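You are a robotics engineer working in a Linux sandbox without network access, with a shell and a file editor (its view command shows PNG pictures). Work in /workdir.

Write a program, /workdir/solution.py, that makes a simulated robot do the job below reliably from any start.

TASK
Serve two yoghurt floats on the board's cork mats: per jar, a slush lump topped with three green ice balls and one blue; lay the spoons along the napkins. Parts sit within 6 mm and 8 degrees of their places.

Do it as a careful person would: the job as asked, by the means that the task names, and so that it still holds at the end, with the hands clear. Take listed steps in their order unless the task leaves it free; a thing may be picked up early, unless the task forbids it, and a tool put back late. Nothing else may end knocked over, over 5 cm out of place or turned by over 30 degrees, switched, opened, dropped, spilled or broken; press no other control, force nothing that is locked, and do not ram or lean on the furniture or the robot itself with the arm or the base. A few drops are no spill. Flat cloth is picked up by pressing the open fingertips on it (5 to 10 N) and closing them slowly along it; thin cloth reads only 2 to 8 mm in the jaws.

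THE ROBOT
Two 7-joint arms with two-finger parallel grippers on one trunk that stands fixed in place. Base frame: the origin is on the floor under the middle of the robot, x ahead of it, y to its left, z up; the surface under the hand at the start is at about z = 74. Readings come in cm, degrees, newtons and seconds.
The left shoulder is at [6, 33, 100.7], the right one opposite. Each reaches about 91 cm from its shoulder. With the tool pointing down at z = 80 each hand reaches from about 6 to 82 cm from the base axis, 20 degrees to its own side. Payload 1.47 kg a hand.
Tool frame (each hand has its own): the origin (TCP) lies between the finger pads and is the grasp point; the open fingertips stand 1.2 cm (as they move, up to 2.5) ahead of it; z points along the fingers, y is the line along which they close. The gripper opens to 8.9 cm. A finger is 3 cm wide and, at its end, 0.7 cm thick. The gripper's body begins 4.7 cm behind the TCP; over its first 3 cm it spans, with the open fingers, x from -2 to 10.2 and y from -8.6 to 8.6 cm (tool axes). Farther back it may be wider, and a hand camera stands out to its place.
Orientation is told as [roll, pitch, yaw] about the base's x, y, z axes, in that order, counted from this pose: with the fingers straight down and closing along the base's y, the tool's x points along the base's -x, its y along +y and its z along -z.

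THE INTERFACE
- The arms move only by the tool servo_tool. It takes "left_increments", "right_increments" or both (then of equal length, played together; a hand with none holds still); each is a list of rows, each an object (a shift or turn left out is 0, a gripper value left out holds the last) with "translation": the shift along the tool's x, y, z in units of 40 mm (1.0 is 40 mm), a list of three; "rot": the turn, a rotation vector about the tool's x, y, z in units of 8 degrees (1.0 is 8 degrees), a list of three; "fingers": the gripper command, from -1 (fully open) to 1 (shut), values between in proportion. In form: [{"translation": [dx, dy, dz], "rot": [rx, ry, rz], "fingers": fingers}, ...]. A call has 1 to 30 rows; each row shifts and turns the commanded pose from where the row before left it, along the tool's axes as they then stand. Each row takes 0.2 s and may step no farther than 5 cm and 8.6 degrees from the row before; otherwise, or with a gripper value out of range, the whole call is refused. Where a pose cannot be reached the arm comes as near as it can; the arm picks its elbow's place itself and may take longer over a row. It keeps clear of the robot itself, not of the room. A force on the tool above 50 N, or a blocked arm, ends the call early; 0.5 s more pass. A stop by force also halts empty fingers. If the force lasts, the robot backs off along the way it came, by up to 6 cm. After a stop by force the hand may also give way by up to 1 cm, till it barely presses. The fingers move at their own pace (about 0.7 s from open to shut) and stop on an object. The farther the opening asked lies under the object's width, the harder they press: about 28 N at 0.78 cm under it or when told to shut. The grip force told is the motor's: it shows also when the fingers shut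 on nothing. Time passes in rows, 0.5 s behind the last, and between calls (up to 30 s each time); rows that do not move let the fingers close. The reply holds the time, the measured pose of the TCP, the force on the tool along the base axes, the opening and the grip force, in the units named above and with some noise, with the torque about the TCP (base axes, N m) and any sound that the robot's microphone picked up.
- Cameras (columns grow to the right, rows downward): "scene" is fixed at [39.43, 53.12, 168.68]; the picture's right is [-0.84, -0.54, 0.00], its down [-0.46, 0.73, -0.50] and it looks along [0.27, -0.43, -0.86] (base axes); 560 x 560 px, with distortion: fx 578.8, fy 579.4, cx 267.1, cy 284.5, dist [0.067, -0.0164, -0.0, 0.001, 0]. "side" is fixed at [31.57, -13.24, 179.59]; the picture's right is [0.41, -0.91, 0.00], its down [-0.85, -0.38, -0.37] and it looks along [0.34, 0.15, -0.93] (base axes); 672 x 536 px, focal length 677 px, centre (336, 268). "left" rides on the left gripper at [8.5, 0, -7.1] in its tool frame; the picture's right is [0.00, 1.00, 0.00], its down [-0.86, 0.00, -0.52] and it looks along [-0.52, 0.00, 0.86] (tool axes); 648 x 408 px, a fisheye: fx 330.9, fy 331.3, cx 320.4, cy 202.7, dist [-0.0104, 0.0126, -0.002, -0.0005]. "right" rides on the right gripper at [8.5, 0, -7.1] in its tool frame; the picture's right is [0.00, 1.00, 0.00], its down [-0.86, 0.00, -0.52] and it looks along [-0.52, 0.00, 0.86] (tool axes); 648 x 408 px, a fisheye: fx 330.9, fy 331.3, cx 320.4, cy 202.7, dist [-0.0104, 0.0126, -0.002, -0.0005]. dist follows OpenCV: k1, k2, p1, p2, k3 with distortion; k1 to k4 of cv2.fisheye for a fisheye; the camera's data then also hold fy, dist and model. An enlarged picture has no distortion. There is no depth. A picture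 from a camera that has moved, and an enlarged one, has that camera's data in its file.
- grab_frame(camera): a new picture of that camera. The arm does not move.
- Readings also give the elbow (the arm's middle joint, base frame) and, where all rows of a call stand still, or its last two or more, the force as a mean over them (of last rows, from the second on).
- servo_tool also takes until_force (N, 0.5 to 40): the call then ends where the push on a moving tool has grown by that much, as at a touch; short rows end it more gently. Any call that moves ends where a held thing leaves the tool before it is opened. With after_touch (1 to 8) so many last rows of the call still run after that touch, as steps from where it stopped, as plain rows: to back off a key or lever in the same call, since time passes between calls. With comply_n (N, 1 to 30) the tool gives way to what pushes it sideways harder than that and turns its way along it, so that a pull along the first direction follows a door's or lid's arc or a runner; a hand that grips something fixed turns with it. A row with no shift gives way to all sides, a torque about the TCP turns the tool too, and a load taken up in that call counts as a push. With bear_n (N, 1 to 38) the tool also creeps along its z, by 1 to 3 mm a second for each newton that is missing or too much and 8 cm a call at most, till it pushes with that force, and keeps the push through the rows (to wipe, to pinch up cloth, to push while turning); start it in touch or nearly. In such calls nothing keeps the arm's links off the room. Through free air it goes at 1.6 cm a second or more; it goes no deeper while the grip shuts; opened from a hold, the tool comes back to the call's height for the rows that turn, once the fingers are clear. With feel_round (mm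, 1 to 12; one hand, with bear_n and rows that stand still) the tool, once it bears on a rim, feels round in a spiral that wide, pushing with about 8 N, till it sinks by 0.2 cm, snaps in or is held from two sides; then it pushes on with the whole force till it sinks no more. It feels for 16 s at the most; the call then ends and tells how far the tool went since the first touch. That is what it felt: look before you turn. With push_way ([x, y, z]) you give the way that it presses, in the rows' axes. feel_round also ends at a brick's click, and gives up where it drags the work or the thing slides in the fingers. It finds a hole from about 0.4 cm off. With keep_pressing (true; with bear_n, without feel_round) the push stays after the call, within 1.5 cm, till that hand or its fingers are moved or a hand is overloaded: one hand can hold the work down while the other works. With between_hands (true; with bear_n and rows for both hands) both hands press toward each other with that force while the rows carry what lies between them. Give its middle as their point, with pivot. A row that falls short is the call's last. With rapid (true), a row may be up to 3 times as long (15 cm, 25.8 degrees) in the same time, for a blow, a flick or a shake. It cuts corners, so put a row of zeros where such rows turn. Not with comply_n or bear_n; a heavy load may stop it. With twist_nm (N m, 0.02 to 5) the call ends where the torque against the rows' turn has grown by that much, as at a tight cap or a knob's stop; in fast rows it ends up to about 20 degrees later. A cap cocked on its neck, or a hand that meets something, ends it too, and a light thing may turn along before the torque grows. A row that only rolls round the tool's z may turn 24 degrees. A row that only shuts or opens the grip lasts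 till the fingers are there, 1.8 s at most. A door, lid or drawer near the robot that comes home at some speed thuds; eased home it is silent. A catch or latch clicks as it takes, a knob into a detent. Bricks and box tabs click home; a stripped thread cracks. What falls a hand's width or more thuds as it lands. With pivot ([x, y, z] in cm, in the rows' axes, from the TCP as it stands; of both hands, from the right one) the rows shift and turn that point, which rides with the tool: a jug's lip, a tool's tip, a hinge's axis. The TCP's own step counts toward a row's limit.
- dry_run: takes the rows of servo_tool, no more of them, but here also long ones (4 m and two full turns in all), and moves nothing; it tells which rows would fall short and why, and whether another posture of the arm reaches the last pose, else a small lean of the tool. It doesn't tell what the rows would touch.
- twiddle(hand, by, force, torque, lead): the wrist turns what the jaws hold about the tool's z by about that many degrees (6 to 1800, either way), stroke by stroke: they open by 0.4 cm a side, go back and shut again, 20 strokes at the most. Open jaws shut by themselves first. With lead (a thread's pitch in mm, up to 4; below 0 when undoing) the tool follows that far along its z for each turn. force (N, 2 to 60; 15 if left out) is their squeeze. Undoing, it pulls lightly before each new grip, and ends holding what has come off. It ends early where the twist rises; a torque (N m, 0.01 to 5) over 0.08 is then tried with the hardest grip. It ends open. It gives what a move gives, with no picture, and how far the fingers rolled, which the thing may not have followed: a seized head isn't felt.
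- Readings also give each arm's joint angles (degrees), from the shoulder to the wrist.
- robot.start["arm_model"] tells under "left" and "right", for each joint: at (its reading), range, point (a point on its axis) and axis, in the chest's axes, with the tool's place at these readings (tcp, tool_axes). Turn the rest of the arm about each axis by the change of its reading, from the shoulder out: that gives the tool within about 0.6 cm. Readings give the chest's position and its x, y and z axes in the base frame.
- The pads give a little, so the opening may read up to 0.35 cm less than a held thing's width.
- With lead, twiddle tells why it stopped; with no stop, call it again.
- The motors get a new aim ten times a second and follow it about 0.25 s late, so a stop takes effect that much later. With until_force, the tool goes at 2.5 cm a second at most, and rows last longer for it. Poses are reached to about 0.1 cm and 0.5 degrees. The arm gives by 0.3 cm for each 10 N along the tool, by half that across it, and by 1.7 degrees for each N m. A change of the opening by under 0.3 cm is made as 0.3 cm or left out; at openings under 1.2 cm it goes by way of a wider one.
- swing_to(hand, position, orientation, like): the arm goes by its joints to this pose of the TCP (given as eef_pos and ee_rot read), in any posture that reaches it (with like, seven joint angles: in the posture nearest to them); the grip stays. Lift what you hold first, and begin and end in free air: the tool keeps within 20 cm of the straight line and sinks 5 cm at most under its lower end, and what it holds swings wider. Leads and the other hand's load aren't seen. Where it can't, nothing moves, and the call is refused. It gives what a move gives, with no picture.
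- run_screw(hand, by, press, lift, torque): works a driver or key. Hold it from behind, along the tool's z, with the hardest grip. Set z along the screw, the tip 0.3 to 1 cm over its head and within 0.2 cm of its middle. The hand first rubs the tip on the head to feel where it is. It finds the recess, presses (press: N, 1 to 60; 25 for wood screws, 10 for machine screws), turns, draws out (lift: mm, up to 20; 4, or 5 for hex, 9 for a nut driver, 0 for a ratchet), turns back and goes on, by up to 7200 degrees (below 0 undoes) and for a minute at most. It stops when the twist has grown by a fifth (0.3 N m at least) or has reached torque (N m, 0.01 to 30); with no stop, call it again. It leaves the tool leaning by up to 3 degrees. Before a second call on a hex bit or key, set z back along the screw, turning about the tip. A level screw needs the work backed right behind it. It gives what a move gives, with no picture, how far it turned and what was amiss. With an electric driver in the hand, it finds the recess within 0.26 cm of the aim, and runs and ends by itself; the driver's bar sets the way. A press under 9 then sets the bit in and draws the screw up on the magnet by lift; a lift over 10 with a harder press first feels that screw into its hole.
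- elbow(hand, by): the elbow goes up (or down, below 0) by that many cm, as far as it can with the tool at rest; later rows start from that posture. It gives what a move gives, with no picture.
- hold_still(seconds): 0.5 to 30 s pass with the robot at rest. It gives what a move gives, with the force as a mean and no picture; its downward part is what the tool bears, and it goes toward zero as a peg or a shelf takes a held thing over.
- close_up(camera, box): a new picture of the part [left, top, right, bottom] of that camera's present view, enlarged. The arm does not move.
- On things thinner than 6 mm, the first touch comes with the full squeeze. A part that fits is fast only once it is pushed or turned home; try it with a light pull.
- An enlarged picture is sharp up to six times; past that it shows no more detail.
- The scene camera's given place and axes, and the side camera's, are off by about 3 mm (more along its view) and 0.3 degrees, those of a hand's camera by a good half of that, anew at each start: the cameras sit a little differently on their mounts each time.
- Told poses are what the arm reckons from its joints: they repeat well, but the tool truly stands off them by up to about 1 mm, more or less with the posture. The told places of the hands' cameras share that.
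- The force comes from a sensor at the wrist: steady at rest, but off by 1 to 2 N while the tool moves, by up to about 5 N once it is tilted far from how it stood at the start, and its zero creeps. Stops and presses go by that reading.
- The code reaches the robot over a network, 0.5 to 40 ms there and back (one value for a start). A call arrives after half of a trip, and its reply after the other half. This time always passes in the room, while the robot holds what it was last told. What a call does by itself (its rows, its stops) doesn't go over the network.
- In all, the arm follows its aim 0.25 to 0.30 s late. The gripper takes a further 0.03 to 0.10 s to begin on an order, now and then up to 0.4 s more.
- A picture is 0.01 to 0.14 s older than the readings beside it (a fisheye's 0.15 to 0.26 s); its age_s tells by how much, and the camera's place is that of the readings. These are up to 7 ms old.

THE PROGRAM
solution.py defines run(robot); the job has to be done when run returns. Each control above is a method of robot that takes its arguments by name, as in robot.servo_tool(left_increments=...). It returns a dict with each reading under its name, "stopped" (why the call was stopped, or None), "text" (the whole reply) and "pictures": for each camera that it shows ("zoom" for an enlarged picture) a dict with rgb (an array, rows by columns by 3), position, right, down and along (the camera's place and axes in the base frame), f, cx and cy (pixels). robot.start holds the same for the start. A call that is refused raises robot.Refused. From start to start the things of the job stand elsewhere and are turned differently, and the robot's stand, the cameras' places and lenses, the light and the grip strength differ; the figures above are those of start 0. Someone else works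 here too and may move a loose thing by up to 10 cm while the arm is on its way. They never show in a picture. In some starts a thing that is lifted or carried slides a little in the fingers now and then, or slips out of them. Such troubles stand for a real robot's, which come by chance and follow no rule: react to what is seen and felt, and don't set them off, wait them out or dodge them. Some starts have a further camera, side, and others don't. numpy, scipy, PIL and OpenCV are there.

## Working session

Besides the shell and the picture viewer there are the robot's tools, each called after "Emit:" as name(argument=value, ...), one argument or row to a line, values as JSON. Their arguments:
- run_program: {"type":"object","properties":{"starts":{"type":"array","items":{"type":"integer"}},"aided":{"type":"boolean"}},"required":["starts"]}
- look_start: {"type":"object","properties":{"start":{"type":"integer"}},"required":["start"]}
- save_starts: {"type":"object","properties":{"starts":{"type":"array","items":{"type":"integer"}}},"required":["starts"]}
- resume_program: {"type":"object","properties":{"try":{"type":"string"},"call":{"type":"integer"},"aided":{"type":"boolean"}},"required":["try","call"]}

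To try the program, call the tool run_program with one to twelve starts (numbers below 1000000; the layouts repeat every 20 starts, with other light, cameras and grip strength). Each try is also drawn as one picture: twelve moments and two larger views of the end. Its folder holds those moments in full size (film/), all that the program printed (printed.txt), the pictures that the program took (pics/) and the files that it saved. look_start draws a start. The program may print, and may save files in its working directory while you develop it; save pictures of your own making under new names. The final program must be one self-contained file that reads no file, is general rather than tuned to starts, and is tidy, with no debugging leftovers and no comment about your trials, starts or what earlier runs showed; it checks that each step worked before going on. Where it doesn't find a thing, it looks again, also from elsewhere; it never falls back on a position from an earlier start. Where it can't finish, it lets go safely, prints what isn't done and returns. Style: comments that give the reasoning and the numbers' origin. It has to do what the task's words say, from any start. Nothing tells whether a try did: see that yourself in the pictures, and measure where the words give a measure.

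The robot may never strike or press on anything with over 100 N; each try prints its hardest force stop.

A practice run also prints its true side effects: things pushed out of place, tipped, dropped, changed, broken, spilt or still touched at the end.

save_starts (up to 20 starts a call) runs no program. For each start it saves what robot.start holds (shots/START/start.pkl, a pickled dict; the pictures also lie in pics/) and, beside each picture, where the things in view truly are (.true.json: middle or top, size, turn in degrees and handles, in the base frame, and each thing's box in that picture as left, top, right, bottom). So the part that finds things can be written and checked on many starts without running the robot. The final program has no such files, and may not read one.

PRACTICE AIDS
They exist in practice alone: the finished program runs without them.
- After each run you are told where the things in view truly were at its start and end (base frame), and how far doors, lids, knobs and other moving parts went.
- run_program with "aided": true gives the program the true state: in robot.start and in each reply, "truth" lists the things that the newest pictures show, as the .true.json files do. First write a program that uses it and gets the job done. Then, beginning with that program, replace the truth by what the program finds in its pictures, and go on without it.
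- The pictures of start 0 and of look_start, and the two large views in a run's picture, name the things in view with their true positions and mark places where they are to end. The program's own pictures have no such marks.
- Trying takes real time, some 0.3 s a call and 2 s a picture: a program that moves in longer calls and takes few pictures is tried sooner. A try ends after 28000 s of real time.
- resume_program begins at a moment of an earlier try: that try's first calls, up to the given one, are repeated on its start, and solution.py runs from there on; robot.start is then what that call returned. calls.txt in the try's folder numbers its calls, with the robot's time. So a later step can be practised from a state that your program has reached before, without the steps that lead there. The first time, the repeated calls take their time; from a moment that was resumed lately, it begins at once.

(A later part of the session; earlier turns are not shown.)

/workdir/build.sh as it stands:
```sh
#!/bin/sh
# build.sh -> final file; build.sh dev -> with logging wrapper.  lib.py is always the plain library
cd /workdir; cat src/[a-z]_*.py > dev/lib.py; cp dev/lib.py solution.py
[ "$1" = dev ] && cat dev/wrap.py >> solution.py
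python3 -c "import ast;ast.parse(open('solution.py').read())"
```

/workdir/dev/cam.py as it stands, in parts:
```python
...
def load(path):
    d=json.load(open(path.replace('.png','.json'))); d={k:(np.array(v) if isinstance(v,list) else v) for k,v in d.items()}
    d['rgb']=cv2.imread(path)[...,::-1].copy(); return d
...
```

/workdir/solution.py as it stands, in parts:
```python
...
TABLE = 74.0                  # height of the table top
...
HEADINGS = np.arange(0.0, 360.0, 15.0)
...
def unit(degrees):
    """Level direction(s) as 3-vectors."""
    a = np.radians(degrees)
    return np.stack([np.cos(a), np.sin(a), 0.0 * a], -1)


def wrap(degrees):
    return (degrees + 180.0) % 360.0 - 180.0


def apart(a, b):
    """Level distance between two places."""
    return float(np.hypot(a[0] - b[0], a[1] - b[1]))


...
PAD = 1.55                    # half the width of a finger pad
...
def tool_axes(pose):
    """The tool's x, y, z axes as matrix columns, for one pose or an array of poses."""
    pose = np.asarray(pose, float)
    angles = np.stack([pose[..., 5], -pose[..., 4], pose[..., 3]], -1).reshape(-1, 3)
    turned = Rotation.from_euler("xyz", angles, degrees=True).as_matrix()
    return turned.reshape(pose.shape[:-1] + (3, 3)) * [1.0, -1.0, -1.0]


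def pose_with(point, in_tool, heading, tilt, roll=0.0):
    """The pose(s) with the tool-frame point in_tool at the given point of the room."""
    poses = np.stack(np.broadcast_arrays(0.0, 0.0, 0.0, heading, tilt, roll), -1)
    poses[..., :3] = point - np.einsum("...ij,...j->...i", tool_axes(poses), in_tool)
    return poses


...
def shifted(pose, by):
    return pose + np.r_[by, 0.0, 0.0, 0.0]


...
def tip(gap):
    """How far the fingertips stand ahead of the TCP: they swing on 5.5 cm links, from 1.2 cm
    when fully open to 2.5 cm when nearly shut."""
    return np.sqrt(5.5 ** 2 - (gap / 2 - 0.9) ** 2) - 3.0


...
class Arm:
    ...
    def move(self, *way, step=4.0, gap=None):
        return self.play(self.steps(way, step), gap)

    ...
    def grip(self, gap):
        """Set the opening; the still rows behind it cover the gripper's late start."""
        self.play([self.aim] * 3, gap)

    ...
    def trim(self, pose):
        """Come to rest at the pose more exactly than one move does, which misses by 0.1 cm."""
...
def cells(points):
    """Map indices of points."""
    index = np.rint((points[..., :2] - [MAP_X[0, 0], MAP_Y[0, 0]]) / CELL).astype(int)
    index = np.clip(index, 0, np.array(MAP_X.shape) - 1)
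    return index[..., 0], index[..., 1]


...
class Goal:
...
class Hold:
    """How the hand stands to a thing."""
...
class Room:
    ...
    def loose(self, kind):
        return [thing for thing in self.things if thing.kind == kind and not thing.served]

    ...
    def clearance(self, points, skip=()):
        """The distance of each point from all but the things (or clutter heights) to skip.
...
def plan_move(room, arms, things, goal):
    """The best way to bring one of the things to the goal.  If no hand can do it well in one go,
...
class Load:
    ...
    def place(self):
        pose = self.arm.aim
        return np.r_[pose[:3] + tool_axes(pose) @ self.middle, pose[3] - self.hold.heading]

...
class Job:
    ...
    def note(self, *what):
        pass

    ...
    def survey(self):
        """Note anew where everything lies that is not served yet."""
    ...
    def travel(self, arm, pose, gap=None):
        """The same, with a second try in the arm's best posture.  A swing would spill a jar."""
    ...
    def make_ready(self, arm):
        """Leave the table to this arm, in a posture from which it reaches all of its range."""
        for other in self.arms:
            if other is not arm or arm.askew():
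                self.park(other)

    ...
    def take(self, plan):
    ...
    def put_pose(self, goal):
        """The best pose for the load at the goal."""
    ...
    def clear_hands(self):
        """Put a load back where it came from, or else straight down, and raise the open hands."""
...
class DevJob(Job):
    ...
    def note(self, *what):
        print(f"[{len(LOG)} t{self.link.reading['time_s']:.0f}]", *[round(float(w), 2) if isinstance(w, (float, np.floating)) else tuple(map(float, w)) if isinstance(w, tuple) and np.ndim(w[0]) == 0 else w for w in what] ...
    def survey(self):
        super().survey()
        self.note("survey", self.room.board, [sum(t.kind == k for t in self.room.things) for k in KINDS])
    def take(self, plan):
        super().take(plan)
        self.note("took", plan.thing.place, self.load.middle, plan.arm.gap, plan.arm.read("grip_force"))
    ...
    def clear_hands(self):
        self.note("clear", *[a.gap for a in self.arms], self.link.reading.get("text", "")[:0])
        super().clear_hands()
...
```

```bash
cd /workdir && cat > dev/x_drop2.py <<'E'

# experiment: steep drops on the table from the jar's depth
_holds=holds
def holds(kind):
    if kind!='lump': return _holds(kind)
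    end=tip(4.9);tilt=-16.;axes=tool_axes([0,0,0,0,tilt,0]);s=abs(np.sin(np.radians(tilt)))
    middle=np.array([0,0,end])-np.array([0,0,0.5*PAD*s-0.1])@axes
    return [Hold(middle,h,tilt,0.,0.,tilt) for h in HEADINGS]
def run(robot):
    job=DevJob(robot);job.clear_hands();job.survey();room=job.room
    styles=[50.,56.,62.,68.]
    lump=min(room.loose('lump'),key=lambda t:t.place[0])
    P=np.array(list(itertools.product(np.arange(44.,62.,2),np.arange(-40.,41.,2),[TABLE])))
    c=room.clearance(P,(TABLE,lump))*room.area[cells(P)]-0.05*np.abs(P[:,1])
    spot=Goal(np.r_[P[c.argmax()][:2],TABLE+1.3,0.])
    job.note('spot',spot.place,c.max())
    for n in range(28):
        lean=styles[n%4]
        try:
            plan=plan_move(room,job.arms,[lump],spot);arm=plan.arm
            job.make_ready(arm);job.take(plan)
            p=job.put_pose(spot)
            pose=pose_with(spot.place[:3]+[0,0,5.2],job.load.middle,p[3],p[4]+lean)
            job.travel(arm,shifted(pose,[0,0,1.]));arm.move(pose);arm.trim(pose)
            def truth():
                T=[t for c in (arm.hand,'scene') for t in robot.grab_frame(camera=c)['truth'] if t['name']=='slush lump']
                return min(T,key=lambda t:apart(t['centre'],spot.place))
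            a=truth();g=arm.gap
            job.load=None;arm.grip(6.6);arm.move(shifted(arm.aim,[0,0,3.]));arm.move(arm.aim*[1,1,1,1,0,1]+[0,0,3,0,10,0])
            b=truth();e=np.subtract(b['centre'],a['centre'])
            job.note('DROP',lean,'gap',g,'tilt0',a['tilt'],'fwd',e@unit(pose[3]),'side',e@unit(pose[3]+90),'dz',e[2],'tilt',b['tilt'],'dyaw',wrap(b['yaw']-a['yaw']))
            lump.place=np.r_[b['centre'],0.]
            if b['tilt']>20:
                rest=[t for t in room.loose('lump') if t is not lump]
                if not rest: break
                lump.served=True;lump=rest[0];spot.place[1]+=8
        except (Trouble,robot.Refused,AttributeError) as t:
            job.clear_hands();job.survey()
            if not room.loose('lump'): break
            lump=min(room.loose('lump'),key=lambda t:apart(t.place,spot.place))
E
./build.sh dev; cat dev/x_drop2.py >> solution.py
```

```text
(no output)
```

Emit:
run_program(
  starts=[127,169,211,232],
  aided=true,
)

```text
start 127: the program ran to its end; ended at 1968 s after 1450 calls; force stops 0; side effects: none; picture: runs/036_start127/film.png
truly, at the start (base frame, cm): serving board middle [58.0, 10.0, 74.9], turned -90.0 degrees; glass jar middle [75.1, 45.6, 78.6], turned 17.0 degrees; slush lump middle [52.0, 44.0, 75.7], turned -80.0 degrees; float spoon middle [73.7, -20.1, 76.1], turned -98.0 degrees; green ice ball middle [47.2, -3.9, 75.2], turned -84.0 degrees; green ice ball middle [47.2, 19.7, 75.2], turned 46.0 degrees; green ice ball middle [42.7, -33.6, 75.2], turned -124.0 degrees; blue ice ball middle [44.6, -11.0, 75.2], turned -85.0 degrees; glass jar middle [72.2, 11.3, 78.6], turned -56.0 degrees; slush lump middle [53.4, 36.1, 75.7], turned -80.0 degrees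; float spoon middle [73.0, -25.2, 76.1], turned -98.0 degrees; green ice ball middle [76.0, 2.3, 75.2], turned -157.0 degrees; green ice ball middle [44.6, -28.4, 75.2], turned 172.0 degrees; green ice ball middle [63.9, -34.3, 75.2], turned -8.0 degrees; blue ice ball middle [70.5, -1.0, 75.2], turned 173.0 degrees; slush dish middle [52.7, 40.0, 74.4], turned -80.0 degrees
truly, at the end (base frame, cm): serving board middle [58.0, 10.0, 74.9], turned -90.0 degrees; glass jar middle [75.1, 45.6, 78.6], turned 17.0 degrees; slush lump middle [51.9, 44.0, 75.7], turned -94.0 degrees; float spoon middle [73.7, -20.1, 76.1], turned -98.0 degrees; green ice ball middle [47.2, -3.9, 75.2], turned -84.0 degrees; green ice ball middle [47.2, 19.7, 75.2], turned 46.0 degrees; green ice ball middle [42.7, -33.6, 75.2], turned -124.0 degrees; blue ice ball middle [44.6, -11.0, 75.2], turned -85.0 degrees; glass jar middle [72.2, 11.3, 78.6], turned -56.0 degrees; slush lump middle [53.6, 35.2, 75.7], turned -153.0 degrees; float spoon middle [73.0, -25.2, 76.1], turned -98.0 degrees; green ice ball middle [76.0, 2.3, 75.2], turned -157.0 degrees; green ice ball middle [44.6, -28.4, 75.2], turned 172.0 degrees; green ice ball middle [63.9, -34.3, 75.2], turned -8.0 degrees; blue ice ball middle [70.5, -1.0, 75.2], turned 173.0 degrees; ice ball mould middle [55.5, -19.0, 74.4], turned -90.0 degrees

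start 169: the program ran to its end; ended at 1173 s after 864 calls; force stops 0; side effects: none; picture: runs/036_start169/film.png
truly, at the start (base frame, cm): serving board middle [61.5, -1.6, 74.9], turned -97.0 degrees; glass jar middle [82.7, 17.2, 78.6], turned 86.0 degrees; slush lump middle [56.2, 30.4, 75.7], turned -125.0 degrees; float spoon middle [71.4, -26.4, 76.1], turned -87.0 degrees; green ice ball middle [39.4, -9.7, 75.2], turned -155.0 degrees; green ice ball middle [50.0, -44.8, 75.2], turned -50.0 degrees; green ice ball middle [31.0, -21.4, 75.2], turned 159.0 degrees; blue ice ball middle [49.7, 7.0, 75.2], turned -97.0 degrees; glass jar middle [84.1, 31.7, 78.6], turned 138.0 degrees; slush lump middle [51.7, 23.9, 75.7], turned -125.0 degrees; float spoon middle [71.6, -31.6, 76.1], turned -87.0 degrees; green ice ball middle [44.7, -18.5, 75.2], turned -91.0 degrees; green ice ball middle [76.0, -19.0, 75.2], turned 168.0 degrees; green ice ball middle [59.7, -43.2, 75.2], turned -35.0 degrees; blue ice ball middle [45.7, -34.8, 75.2], turned -89.0 degrees; ice ball mould middle [55.5, -29.0, 74.4], turned -90.0 degrees
truly, at the end (base frame, cm): serving board middle [61.5, -1.6, 74.9], turned -97.0 degrees; glass jar middle [82.7, 17.2, 78.6], turned 86.0 degrees; slush lump middle [47.0, 55.6, 75.3], turned 51.0 degrees; float spoon middle [71.4, -26.4, 76.1], turned -87.0 degrees; green ice ball middle [39.4, -9.7, 75.2], turned -155.0 degrees; green ice ball middle [50.0, -44.8, 75.2], turned -50.0 degrees; green ice ball middle [31.0, -21.4, 75.2], turned 159.0 degrees; blue ice ball middle [49.7, 7.0, 75.2], turned -97.0 degrees; glass jar middle [84.1, 31.7, 78.6], turned 138.0 degrees; slush lump middle [52.5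, 42.6, 75.3], turned -46.0 degrees; float spoon middle [71.6, -31.6, 76.1], turned -87.0 degrees; green ice ball middle [44.7, -18.5, 75.2], turned -91.0 degrees; green ice ball middle [76.0, -19.0, 75.2], turned 168.0 degrees; green ice ball middle [59.7, -43.2, 75.2], turned -35.0 degrees; blue ice ball middle [45.7, -34.8, 75.2], turned -89.0 degrees; slush dish middle [53.9, 27.1, 74.4], turned -125.0 degrees

start 211: the program ran to its end; ended at 1920 s after 1418 calls; force stops 0; side effects: none; picture: runs/036_start211/film.png
truly, at the start (base frame, cm): serving board middle [69.4, 17.4, 74.9], turned -84.0 degrees; glass jar middle [52.7, 23.5, 78.6], turned -166.0 degrees; slush lump middle [53.4, 51.0, 75.7], turned -59.0 degrees; float spoon middle [80.8, -5.4, 76.1], turned -75.0 degrees; green ice ball middle [69.1, -3.5, 75.2], turned 161.0 degrees; green ice ball middle [47.1, -22.6, 75.2], turned 86.0 degrees; green ice ball middle [41.4, -27.9, 75.2], turned -56.0 degrees; blue ice ball middle [36.3, -7.7, 75.2], turned 85.0 degrees; glass jar middle [78.3, 53.1, 78.6], turned 116.0 degrees; slush lump middle [57.5, 44.1, 75.7], turned -59.0 degrees; float spoon middle [82.1, -10.4, 76.1], turned -75.0 degrees; green ice ball middle [73.1, -25.4, 75.2], turned 169.0 degrees; green ice ball middle [47.8, 14.2, 75.2], turned 138.0 degrees; green ice ball middle [41.2, 7.5, 75.2], turned 51.0 degrees; blue ice ball middle [49.0, 8.7, 75.2], turned -100.0 degrees; slush dish middle [55.4, 47.6, 74.4], turned -59.0 degrees
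truly, at the end (base frame, cm): serving board middle [69.4, 17.4, 74.9], turned -84.0 degrees; glass jar middle [52.7, 23.5, 78.6], turned -166.0 degrees; slush lump middle [53.4, 51.0, 75.7], turned -59.0 degrees; float spoon middle [80.8, -5.4, 76.1], turned -75.0 degrees; green ice ball middle [69.1, -3.5, 75.2], turned 161.0 degrees; green ice ball middle [47.1, -22.6, 75.2], turned 86.0 degrees; green ice ball middle [41.4, -27.9, 75.2], turned -56.0 degrees; blue ice ball middle [36.3, -7.7, 75.2], turned 85.0 degrees; glass jar middle [78.3, 53.1, 78.6], turned 116.0 degrees; slush lump middle [57.9, 43.3, 75.7], turned -75.0 degrees; float spoon middle [82.1, -10.4, 76.1], turned -75.0 degrees; green ice ball middle [73.1, -25.4, 75.2], turned 169.0 degrees; green ice ball middle [47.8, 14.2, 75.2], turned 138.0 degrees; green ice ball middle [41.2, 7.5, 75.2], turned 51.0 degrees; blue ice ball middle [49.0, 8.7, 75.2], turned -100.0 degrees; ice ball mould middle [55.5, -14.0, 74.4], turned -90.0 degrees

start 232: the program ran to its end; ended at 1934 s after 1438 calls; force stops 0; side effects: none; picture: runs/036_start232/film.png
truly, at the start (base frame, cm): serving board middle [57.4, 9.2, 74.9], turned -89.0 degrees; glass jar middle [69.5, 44.5, 78.6], turned 18.0 degrees; slush lump middle [51.1, 41.1, 75.7], turned -77.0 degrees; float spoon middle [74.1, -17.9, 76.1], turned -100.0 degrees; green ice ball middle [50.3, -38.1, 75.2], turned 30.0 degrees; green ice ball middle [45.1, 2.3, 75.2], turned -161.0 degrees; green ice ball middle [35.6, -13.9, 75.2], turned -80.0 degrees; blue ice ball middle [46.5, -8.1, 75.2], turned 145.0 degrees; glass jar middle [76.6, 8.5, 78.6], turned 176.0 degrees; slush lump middle [52.9, 33.3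, 75.7], turned -77.0 degrees; float spoon middle [73.2, -23.1, 76.1], turned -100.0 degrees; green ice ball middle [69.3, 4.1, 75.2], turned 179.0 degrees; green ice ball middle [38.6, 9.1, 75.2], turned -172.0 degrees; green ice ball middle [74.9, -7.1, 75.2], turned 71.0 degrees; blue ice ball middle [41.9, -20.0, 75.2], turned 99.0 degrees; slush dish middle [52.0, 37.2, 74.4], turned -77.0 degrees
truly, at the end (base frame, cm): serving board middle [57.4, 9.2, 74.9], turned -89.0 degrees; glass jar middle [69.5, 44.5, 78.6], turned 18.0 degrees; slush lump middle [51.2, 41.1, 75.7], turned -77.0 degrees; float spoon middle [74.1, -17.9, 76.1], turned -100.0 degrees; green ice ball middle [50.3, -38.1, 75.2], turned 30.0 degrees; green ice ball middle [45.1, 2.3, 75.2], turned -161.0 degrees; green ice ball middle [35.6, -13.9, 75.2], turned -80.0 degrees; blue ice ball middle [46.5, -8.1, 75.2], turned 145.0 degrees; glass jar middle [76.6, 8.5, 78.6], turned 176.0 degrees; slush lump middle [53.8, 34.6, 75.7], turned -80.0 degrees; float spoon middle [73.2, -23.1, 76.1], turned -100.0 degrees; green ice ball middle [69.3, 4.1, 75.2], turned 179.0 degrees; green ice ball middle [38.6, 9.1, 75.2], turned -172.0 degrees; green ice ball middle [74.9, -7.1, 75.2], turned 71.0 degrees; blue ice ball middle [41.9, -20.0, 75.2], turned 99.0 degrees; ice ball mould middle [55.5, -19.0, 74.4], turned -90.0 degrees
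```

```bash
cd /workdir; grep -h DROP runs/036*/notes.txt | cut -d' ' -f3- | sort -k2,2n | cut -c1-110 | awk '{printf "%s t0 %s f %s s %s T %s | ", $2,$6,$8,$10,$14; if (NR%4==0) print ""}'; grep -c TROUBLE runs/036*/notes.txt
```

```text
50.0 t0 50 f 0.71 s 0.33 T 0 | 50.0 t0 50 f 1.93 s -0.52 T 0 | 50.0 t0 50 f 2.42 s -0.23 T 0 | 50.0 t0 50 f 3.03 s 0.12 T 0 | 
50.0 t0 50 f 3.23 s 0.48 T 0 | 50.0 t0 50 f 8.88 s 0.31 T 180 | 56.0 t0 56 f 2.78 s -0.43 T 0 | 56.0 t0 56 f 3.78 s 0.96 T 0 | 
56.0 t0 56 f 4.75 s -0.03 T 0 | 56.0 t0 124 f 7.18 s 7.5 T 0 | 56.0 t0 56 f 2.93 s -1.82 T 0 | 56.0 t0 56 f 3.6 s 0.69 T 0 | 
56.0 t0 56 f 4.32 s 1.84 T 0 | 62.0 t0 62 f 3.88 s -0.21 T 0 | 62.0 t0 62 f 4.03 s -0.04 T 0 | 62.0 t0 62 f 6.19 s -1.24 T 0 | 
62.0 t0 66 f 4.38 s -1.8 T 0 | 62.0 t0 62 f 2.11 s 0.16 T 0 | 62.0 t0 62 f 2.81 s -0.34 T 0 | 68.0 t0 67 f 4.37 s 0.07 T 0 | 
68.0 t0 68 f 2.75 s -0.94 T 0 | 68.0 t0 68 f 3.57 s -1.37 T 0 | 68.0 t0 68 f 4.77 s 6.59 T 180 | 68.0 t0 68 f 5.32 s 0.54 T 0 | 
runs/036_start127/notes.txt:28
runs/036_start169/notes.txt:3
runs/036_start211/notes.txt:28
runs/036_start232/notes.txt:28
```

```bash
cd /workdir && grep -E "TROUBLE|took" runs/036_start127/notes.txt | head -20; echo ...; grep -E "TROUBLE|took" runs/036_start169/notes.txt | head -8; cat dev/x_drop2.py; wc -l src/*.py
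```

```text
[10 t67] took [51.9  43.92 75.75  0.04] [ 0.04 -0.    2.49] 4.77 6.5
TROUBLE the lump can't be brought to its place
[21 t130] took [53.31 36.02 75.75  0.03] [ 0.06 -0.    2.39] 4.72 5.3
TROUBLE the lump can't be brought to its place
[32 t204] took [53.24 36.07 75.75  0.03] [0.02 0.   2.39] 4.72 5.5
TROUBLE the lump can't be brought to its place
[43 t277] took [53.24 36.11 75.75  0.03] [-0.08  0.    2.44] 4.72 5.5
TROUBLE the lump can't be brought to its place
[54 t350] took [53.15 36.1  75.75  0.03] [-0.02  0.    2.42] 4.72 5.9
TROUBLE the lump can't be brought to its place
[65 t421] took [53.26 36.04 75.75  0.03] [0.01 0.   2.39] 4.72 5.2
TROUBLE the lump can't be brought to its place
[76 t488] took [53.39 35.98 75.75  0.03] [0.03 0.   2.38] 4.72 5.8
TROUBLE the lump can't be brought to its place
[87 t560] took [53.42 35.9  75.75  0.03] [-0.03 -0.    2.43] 4.72 5.7
TROUBLE the lump can't be brought to its place
[98 t634] took [53.39 35.87 75.75  0.03] [ 0.06 -0.    2.37] 4.72 5.9
TROUBLE the lump can't be brought to its place
[109 t703] took [53.37 35.8  75.75  0.03] [-0.04 -0.    2.39] 4.72 5.6
TROUBLE the lump can't be brought to its place
...
[10 t66] took [51.6  23.83 75.75  0.03] [-0.01  0.    2.41] 4.76 5.3
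[12 t103] took [46.88 40.84 75.3   0.02] [-0.   -0.    2.34] 4.76 5.2
[14 t141] took [47.46 41.85 75.3   0.01] [-0.04  0.    2.44] 4.76 5.1
TROUBLE the left arm did not arrive: stopped in row 12 (left hand): the arm was blocked (arm near the robot's body); the commanded pose is now the measured one
TROUBLE the lump is not where it was
[36 t269] took [52.67 43.82 75.3   0.01] [0.06 0.   2.34] 4.76 5.1
TROUBLE the lump slipped out of the fingers
[48 t328] took [55.14 45.96 75.3   0.01] [-0.02 -0.    2.38] 4.84 6.3

# experiment: steep drops on the table from the jar's depth
_holds=holds
def holds(kind):
    if kind!='lump': return _holds(kind)
    end=tip(4.9);tilt=-16.;axes=tool_axes([0,0,0,0,tilt,0]);s=abs(np.sin(np.radians(tilt)))
    middle=np.array([0,0,end])-np.array([0,0,0.5*PAD*s-0.1])@axes
    return [Hold(middle,h,tilt,0.,0.,tilt) for h in HEADINGS]
def run(robot):
    job=DevJob(robot);job.clear_hands();job.survey();room=job.room
    styles=[50.,56.,62.,68.]
    lump=min(room.loose('lump'),key=lambda t:t.place[0])
    P=np.array(list(itertools.product(np.arange(44.,62.,2),np.arange(-40.,41.,2),[TABLE])))
    c=room.clearance(P,(TABLE,lump))*room.area[cells(P)]-0.05*np.abs(P[:,1])
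    spot=Goal(np.r_[P[c.argmax()][:2],TABLE+1.3,0.])
    job.note('spot',spot.place,c.max())
    for n in range(28):
        lean=styles[n%4]
        try:
            plan=plan_move(room,job.arms,[lump],spot);arm=plan.arm
            job.make_ready(arm);job.take(plan)
            p=job.put_pose(spot)
            pose=pose_with(spot.place[:3]+[0,0,5.2],job.load.middle,p[3],p[4]+lean)
            job.travel(arm,shifted(pose,[0,0,1.]));arm.move(pose);arm.trim(pose)
            def truth():
                T=[t for c in (arm.hand,'scene') for t in robot.grab_frame(camera=c)['truth'] if t['name']=='slush lump']
                return min(T,key=lambda t:apart(t['centre'],spot.place))
            a=truth();g=arm.gap
            job.load=None;arm.grip(6.6);arm.move(shifted(arm.aim,[0,0,3.]));arm.move(arm.aim*[1,1,1,1,0,1]+[0,0,3,0,10,0])
            b=truth();e=np.subtract(b['centre'],a['centre'])
            job.note('DROP',lean,'gap',g,'tilt0',a['tilt'],'fwd',e@unit(pose[3]),'side',e@unit(pose[3]+90),'dz',e[2],'tilt',b['tilt'],'dyaw',wrap(b['yaw']-a['yaw']))
            lump.place=np.r_[b['centre'],0.]
            if b['tilt']>20:
                rest=[t for t in room.loose('lump') if t is not lump]
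                if not rest: break
                lump.served=True;lump=rest[0];spot.place[1]+=8
        except (Trouble,robot.Refused,AttributeError) as t:
            job.clear_hands();job.survey()
            if not room.loose('lump'): break
            lump=min(room.loose('lump'),key=lambda t:apart(t.place,spot.place))
  137 src/a_head.py
  225 src/b_arm.py
  257 src/c_view.py
  234 src/d_find.py
  390 src/e_plan.py
  574 src/f_job.py
 1817 total
```

```bash
cd /workdir && cat src/a_head.py src/b_arm.py
```

```text
"""Serve two yoghurt floats as the instruction card on the table shows them.

Order: jars onto the cork mats, a slush lump into each, four ice balls onto each lump, spoons
onto the napkins.  Everything is found with the two hand cameras.  Lengths are in cm, angles in
degrees, forces in N; a place is [x, y, z, yaw] of a thing's middle in the base frame.
"""
import contextlib
import itertools
from dataclasses import dataclass

import cv2
import numpy as np
from scipy import ndimage, optimize
from scipy.spatial.transform import Rotation

# ---------------------------------------------------------------------------------------------
# The things, with their sizes as measured in rectified pictures.

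TABLE = 74.0                  # height of the table top
UP = np.array([0.0, 0.0, 1.0])
HEADINGS = np.arange(0.0, 360.0, 15.0)
BALLS = ("green", "blue")
KINDS = ("jar", "lump", *BALLS, "spoon")
RADIUS = {"jar": 4.05, "lump": 2.48, "green": 1.2, "blue": 1.2, "spoon": 7.1}
HALF = {"jar": 4.6, "lump": 1.3, "green": 1.2, "blue": 1.2, "spoon": 0.5}    # half the height
RIM, MOUTH = 3.2, 3.08        # radius of a jar's rim: its middle and its inside
LUMP_EDGES = (0.35, 0.9)      # radii of a lump's edges, round its flat underside and its top
LUMP_IN_JAR = 0.1             # a lump's middle rests this far above its jar's middle
# A spoon's own axes: u across it, v toward its bowl.  Boxes are (u0, u1, v0, v1).
HANDLE = (-0.52, 0.52, -7.1, 1.65)
BOWL = (-1.25, 1.25, 3.5, 6.9)
# The board's own axes: u along it toward the napkin at its end, v across; its place is its top.
BOARD = (-16.0, 16.0, -7.0, 7.0)
BOARD_TOP = TABLE + 1.7
MATS, MAT_RADIUS, MAT_DEPTH = (-11.0, 5.0), 3.45, 0.5
NAPKINS = [(u - 2.0, u + 2.0, -6.4, 6.4) for u in (-3.0, 13.0)]
# The card's plan view shows the balls in a square round the jar's axis, blue toward +u and -v.
# Given are each ball's direction from the axis, and where it waits till the last one is in.
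TOPPING = (("green", 135.0, 135.0), ("green", 45.0, 51.0), ("green", 225.0, 219.0),
           ("blue", -45.0, -45.0))
TOPPING_RADIUS = 1.73         # four 2.4 cm balls that all but touch
AT_WALL = 2.05                # a ball this far from the jar's axis lies against the glass
# The card stands on a foot 42 wide and leans back; its place is the middle of that foot, with
# u pointing behind it.
CARD_HALF, CARD_HEIGHT, CARD_LEAN = 21.0, 26.0, 28.0


class Trouble(Exception):
    """A step went otherwise than planned: the hands are cleared and the table is looked over."""


class OutOfReach(Trouble):
    """A move fell short, with the arm stretched out or a joint at its end."""


@dataclass(eq=False)
class Thing:
    kind: str
    place: np.ndarray
    served: bool = False
    tilt: float = 0.0         # of a lump that has bounced up; its yaw is then the way its top faces

    def beside(self, points):
        """Level distance of points from the thing."""
        u, v, z = np.moveaxis(to_own(self.place, points), -1, 0)
        if self.kind == "spoon":
            return np.minimum(outside(HANDLE, u, v), outside(BOWL, u, v))
        if self.kind == "jar":    # it narrows from its belly to its rim
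            return np.hypot(u, v) - np.interp(z, (-0.6, HALF["jar"]), (RADIUS["jar"], RIM + 0.15))
        return np.hypot(u, v) - RADIUS[self.kind]


def unit(degrees):
    """Level direction(s) as 3-vectors."""
    a = np.radians(degrees)
    return np.stack([np.cos(a), np.sin(a), 0.0 * a], -1)


def wrap(degrees):
    return (degrees + 180.0) % 360.0 - 180.0


def apart(a, b):
    """Level distance between two places."""
    return float(np.hypot(a[0] - b[0], a[1] - b[1]))


def direction(start, points):
    """Level direction from a place to the point(s)."""
    d = np.asarray(points)[..., :2] - start[:2]
    return np.degrees(np.arctan2(d[..., 1], d[..., 0]))


def axes_of(place):
    return np.array([unit(place[3]), unit(place[3] + 90.0), [0.0, 0.0, 1.0]])


def to_room(place, points):
    return place[:3] + np.asarray(points) @ axes_of(place)


def to_own(place, points):
    return (np.asarray(points) - place[:3]) @ axes_of(place).T


def outside(box, u, v):
    """Distance of (u, v) from a box, below zero within it."""
    du, dv = np.maximum(box[0] - u, u - box[1]), np.maximum(box[2] - v, v - box[3])
    return corner(du, dv)


def over_box(place, box, points):
    """The same for points of the room and a box in the own axes of a place."""
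    own = to_own(place, points)
    return outside(box, own[..., 0], own[..., 1])


def corner(a, b):
    """Signed distance from a corner, given the signed distances from its two faces."""
    return np.hypot(np.maximum(a, 0.0), np.maximum(b, 0.0)) + np.minimum(np.maximum(a, b), 0.0)


def block(xs, ys, zs, step=0.8):
    """Points along the twelve edges of a box."""
    lines = [np.linspace(a, b, 2 + int(abs(b - a) / step)) for a, b in (xs, ys, zs)]
    points = np.array(list(itertools.product(*lines)))
    on_face = (points == points.min(0)) | (points == points.max(0))
    return points[on_face.sum(1) >= 2]


def skin(kind):
    """Points on a thing's surface, in its own axes."""
    if kind == "spoon":
        return np.vstack([block(box[:2], box[2:], (-0.5, 0.5)) for box in (HANDLE, BOWL)])
    ring = RADIUS[kind] * unit(np.arange(0.0, 360.0, 15.0))
    return np.vstack([ring * size + [0.0, 0.0, height * HALF[kind]]
                      for size, height in ((0.75, -1.0), (1.0, -0.5), (1.0, 0.4), (0.83, 1.0))])


# ---------------------------------------------------------------------------------------------
# Arms.  A pose is [x, y, z, heading, tilt, roll]: the heading is the way the hand's camera
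# stands out from the tool, the tilt swings the fingers toward that heading about their closing
# line (which so stays level), and the roll tips the closing line.

HANDS = ("left", "right")
SIDE = {"left": 1.0, "right": -1.0}
OPEN = 8.9                    # widest opening of the jaws
PAD = 1.55                    # half the width of a finger pad
TRAVEL = 90.0                 # TCP height at which the hand and a held lump clear a served jar


def tool_axes(pose):
    """The tool's x, y, z axes as matrix columns, for one pose or an array of poses."""
    pose = np.asarray(pose, float)
    angles = np.stack([pose[..., 5], -pose[..., 4], pose[..., 3]], -1).reshape(-1, 3)
    turned = Rotation.from_euler("xyz", angles, degrees=True).as_matrix()
    return turned.reshape(pose.shape[:-1] + (3, 3)) * [1.0, -1.0, -1.0]


def pose_with(point, in_tool, heading, tilt, roll=0.0):
    """The pose(s) with the tool-frame point in_tool at the given point of the room."""
    poses = np.stack(np.broadcast_arrays(0.0, 0.0, 0.0, heading, tilt, roll), -1)
    poses[..., :3] = point - np.einsum("...ij,...j->...i", tool_axes(poses), in_tool)
    return poses


def carried(poses, cloud):
    """Where a cloud of tool-frame points is at each of the poses."""
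    return poses[:, None, :3] + np.einsum("nij,pj->npi", tool_axes(poses), cloud)


def shifted(pose, by):
    return pose + np.r_[by, 0.0, 0.0, 0.0]


def raised(pose, z=TRAVEL):
    return shifted(pose, [0.0, 0.0, max(z - pose[2], 0.0)])


def tip(gap):
    """How far the fingertips stand ahead of the TCP: they swing on 5.5 cm links, from 1.2 cm
    when fully open to 2.5 cm when nearly shut."""
    return np.sqrt(5.5 ** 2 - (gap / 2 - 0.9) ** 2) - 3.0


def gripper(gap):
    """The gripper's convex parts as clouds of tool-frame points, from the fingertips back."""
    g, t = gap / 2, tip(gap)
    knee = np.array([0.0, np.interp(gap, (1.0, 7.7), (5.6, 8.3)),
                     -np.interp(gap, (1.0, 5.0, 7.7), (4.0, 5.0, 6.2))])
    link = block((-0.7, 0.7), (g + 1.0, g + 3.0), (t - 5.5, t - 6.5))
    finger = [block((-PAD, PAD), (g, g + 0.7), (t, t - 3.8)),
              block((-0.75, 0.75), (g + 0.7, g + 1.35), (t - 0.85, t - 4.2)),
              block((-1.4, 1.4), (g, g + 1.7), (t - 3.6, t - 5.4)),
              np.vstack([link, knee + block((-0.7, 0.7), (-0.8, 0.0), (0.0, -1.0))])]
    body = [block((-2.3, 2.3), (-5.2, 5.2), (-4.7, -9.0), 1.6),
            block((-5.6, 3.7), (-4.3, 4.3), (-8.3, -15.5), 2.5),
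            block((7.5, 11.1), (-1.6, 1.6), (-6.6, -9.9), 1.2)]       # the camera
    return finger + [part * [1.0, -1.0, 1.0] for part in finger] + body


class Arm:
    """One arm: what it can reach, and moves between poses."""

    def __init__(self, link, hand):
        self.link, self.hand = link, hand
        model = link.robot.start["arm_model"][hand]
        joints = np.array(model["point"]) + link.reading["chest position"]
        self.shoulder = joints[0]
        upper, fore = (np.linalg.norm(joints[a] - joints[b]) for a, b in ((3, 0), (4, 3)))
        self.span = upper + fore
        # The wrist's middle lies behind the TCP and off the tool's axis, to any side.
        along = np.array(model["tool_axes"][2])
        wrist = np.array(model["tcp"]) - model["point"][4]
        self.wrist_back = wrist @ along
        self.wrist_side = np.linalg.norm(wrist - self.wrist_back * along)
        self.home = np.array([32.0, SIDE[hand] * 48.0, 100.0, 0.0, 0.0, 0.0])
        self.aim = None
        self.sync()

    def bearing(self, point):
        """Direction from the shoulder to the point(s): the heading with the last joint midway."""
        return direction(self.shoulder, point)

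    def read(self, name):
        return self.link.reading[f"{self.hand}_{name}"]

    @property
    def gap(self):
        return self.read("finger_gap")

    def measured(self):
        """The pose as read, its heading counted through as the last joint stands."""
        roll, pitch, yaw = self.read("ee_rot")
        place = np.array(self.read("eef_pos"))
        if self.aim is None:
            near = self.bearing(place) + SIDE[self.hand] * self.read("joint angles")[6]
        else:
            near = self.aim[3]
        return np.r_[place, near + wrap(yaw + 180.0 - near), pitch, -roll]

    def sync(self):
        """Go on from the measured pose, so that small offsets never add up."""
        self.aim = self.measured()

    def slack(self, poses):
        """Reach to spare (cm) at each pose; below zero it is out of the arm's range."""
        poses = np.asarray(poses)
        along = tool_axes(poses)[..., 2]
        flange = poses[..., :3] - self.wrist_back * along
        d = flange - self.shoulder
        axial = (d * along).sum(-1)
        radial = np.linalg.norm(d - axial[..., None] * along, axis=-1)
        stretch = np.hypot(axial, radial - self.wrist_side)
        # The last joint ends at 175 degrees; 25 are kept for the elbow's own swing.
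        twist = 150.0 - np.abs(poses[..., 3] - self.bearing(flange))
        # Near the shoulder the elbow folds up and the first joint would have to whip round.
        folded = np.minimum(stretch - 22.0, np.hypot(d[..., 0], d[..., 1]) - 17.0)
        return np.minimum(np.minimum(self.span - 0.8 - stretch, folded), twist / 5.0)

    def rows(self, poses, gap=None):
        """Servo rows that lead through the poses, each in the axes of the one before."""
        rows, last = [], self.aim
        for pose in poses:
            axes = tool_axes(last)
            turn = Rotation.from_matrix(axes.T @ tool_axes(pose)).as_rotvec(degrees=True)
            rows.append({"translation": (axes.T @ (pose[:3] - last[:3]) / 4.0).tolist(),
                         "rot": (turn / 8.0).tolist()})
            last = pose
        if gap is not None:
            rows[0]["fingers"] = float(np.clip(1.0 - 2.0 * gap / OPEN, -1.0, 1.0))
        return rows

    def steps(self, way, step):
        """The waypoints cut into rows of at most step cm and 8 degrees, eased at each end."""
        poses, last = [], self.aim
        for goal in way:
            d = goal - last
            length = max(np.linalg.norm(d[:3]) / step, np.abs(d[3:]).sum() / 8.0)
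            if length > 1e-3:
                count = np.arange(1.0, np.ceil(length) + 3)
                speed = np.minimum(np.minimum(count, count[::-1]) / 3.0, 1.0)
                poses += [last + d * s for s in np.cumsum(speed) / speed.sum()]
            last = goal
        return poses or [last]

    def play(self, poses, gap=None, **options):
        """Run the poses as rows; returns why that was stopped, or None."""
        return self.link.play({self: poses}, gap, **options)

    def move(self, *way, step=4.0, gap=None):
        return self.play(self.steps(way, step), gap)

    def rise(self, z):
        """Go straight up to that height, as nearly as the joints allow."""
        for _ in range(12):
            with contextlib.suppress(OutOfReach):
                self.move(raised(self.aim, z), step=2.0)
                return

    def askew(self):
        """Whether the elbow has wandered so far round that the first joint may meet its end, or
        the wrist has flipped, which costs 15 cm of reach."""
        angles = self.read("joint angles")
        return not -20.0 < angles[2] < 80.0 or abs(angles[4]) > 90.0 or angles[5] < 0.0

    def swing_home(self):
        """Go home by the joints, which brings the elbow back up over the line to the hand."""
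        self.link.reading = self.link.robot.swing_to(
            hand=self.hand, position=self.home[:3].tolist(), orientation=[0.0, 0.0, 180.0],
            like=[-45.0, -37.0, 14.0, 143.0, 8.0, 73.0, -38.0])
        self.aim = None
        self.sync()

    def feel(self, goal, force, step):
        """Move in a line until the push grows by force; returns True if something was met."""
        count = max(1, int(np.ceil(np.linalg.norm(goal[:3] - self.aim[:3]) / step)))
        poses = np.linspace(self.aim, goal, count + 1)[1:]
        return self.play(list(poses), until_force=force) is not None

    def grip(self, gap):
        """Set the opening; the still rows behind it cover the gripper's late start."""
        self.play([self.aim] * 3, gap)

    def settle(self):
        """Let the arm come to rest: it follows 0.3 s late and pictures are up to 0.3 s old."""
        self.link.reading = self.link.robot.hold_still(seconds=0.5)
        self.sync()

    def trim(self, pose):
        """Come to rest at the pose more exactly than one move does, which misses by 0.1 cm."""
        self.settle()
        for _ in range(3):
            if apart(self.aim, pose) > 0.04:
                self.play([pose])
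                self.settle()


class Link:
    """The robot's controls, with the newest readings."""

    def __init__(self, robot):
        self.robot, self.reading = robot, robot.start

    def play(self, ways, gap=None, **options):
        """Lead each arm through its poses, all at once; returns why that was stopped, or None."""
        count = max(len(way) for way in ways.values())
        for first in range(0, count, 30):
            parts = {arm: (way + way[-1:] * count)[first:min(first + 30, count)]
                     for arm, way in ways.items()}
            rows = {f"{arm.hand}_increments": arm.rows(part, gap) for arm, part in parts.items()}
            self.reading = self.robot.servo_tool(**rows, **options)
            stopped, short = self.reading["stopped"], "out of reach" in self.reading["text"]
            for arm, part in parts.items():
                arm.aim = part[-1]
                if stopped or short:
                    arm.sync()
            if stopped:
                return stopped
            if short:
                raise OutOfReach("an arm fell short of its aim")
        return None
```

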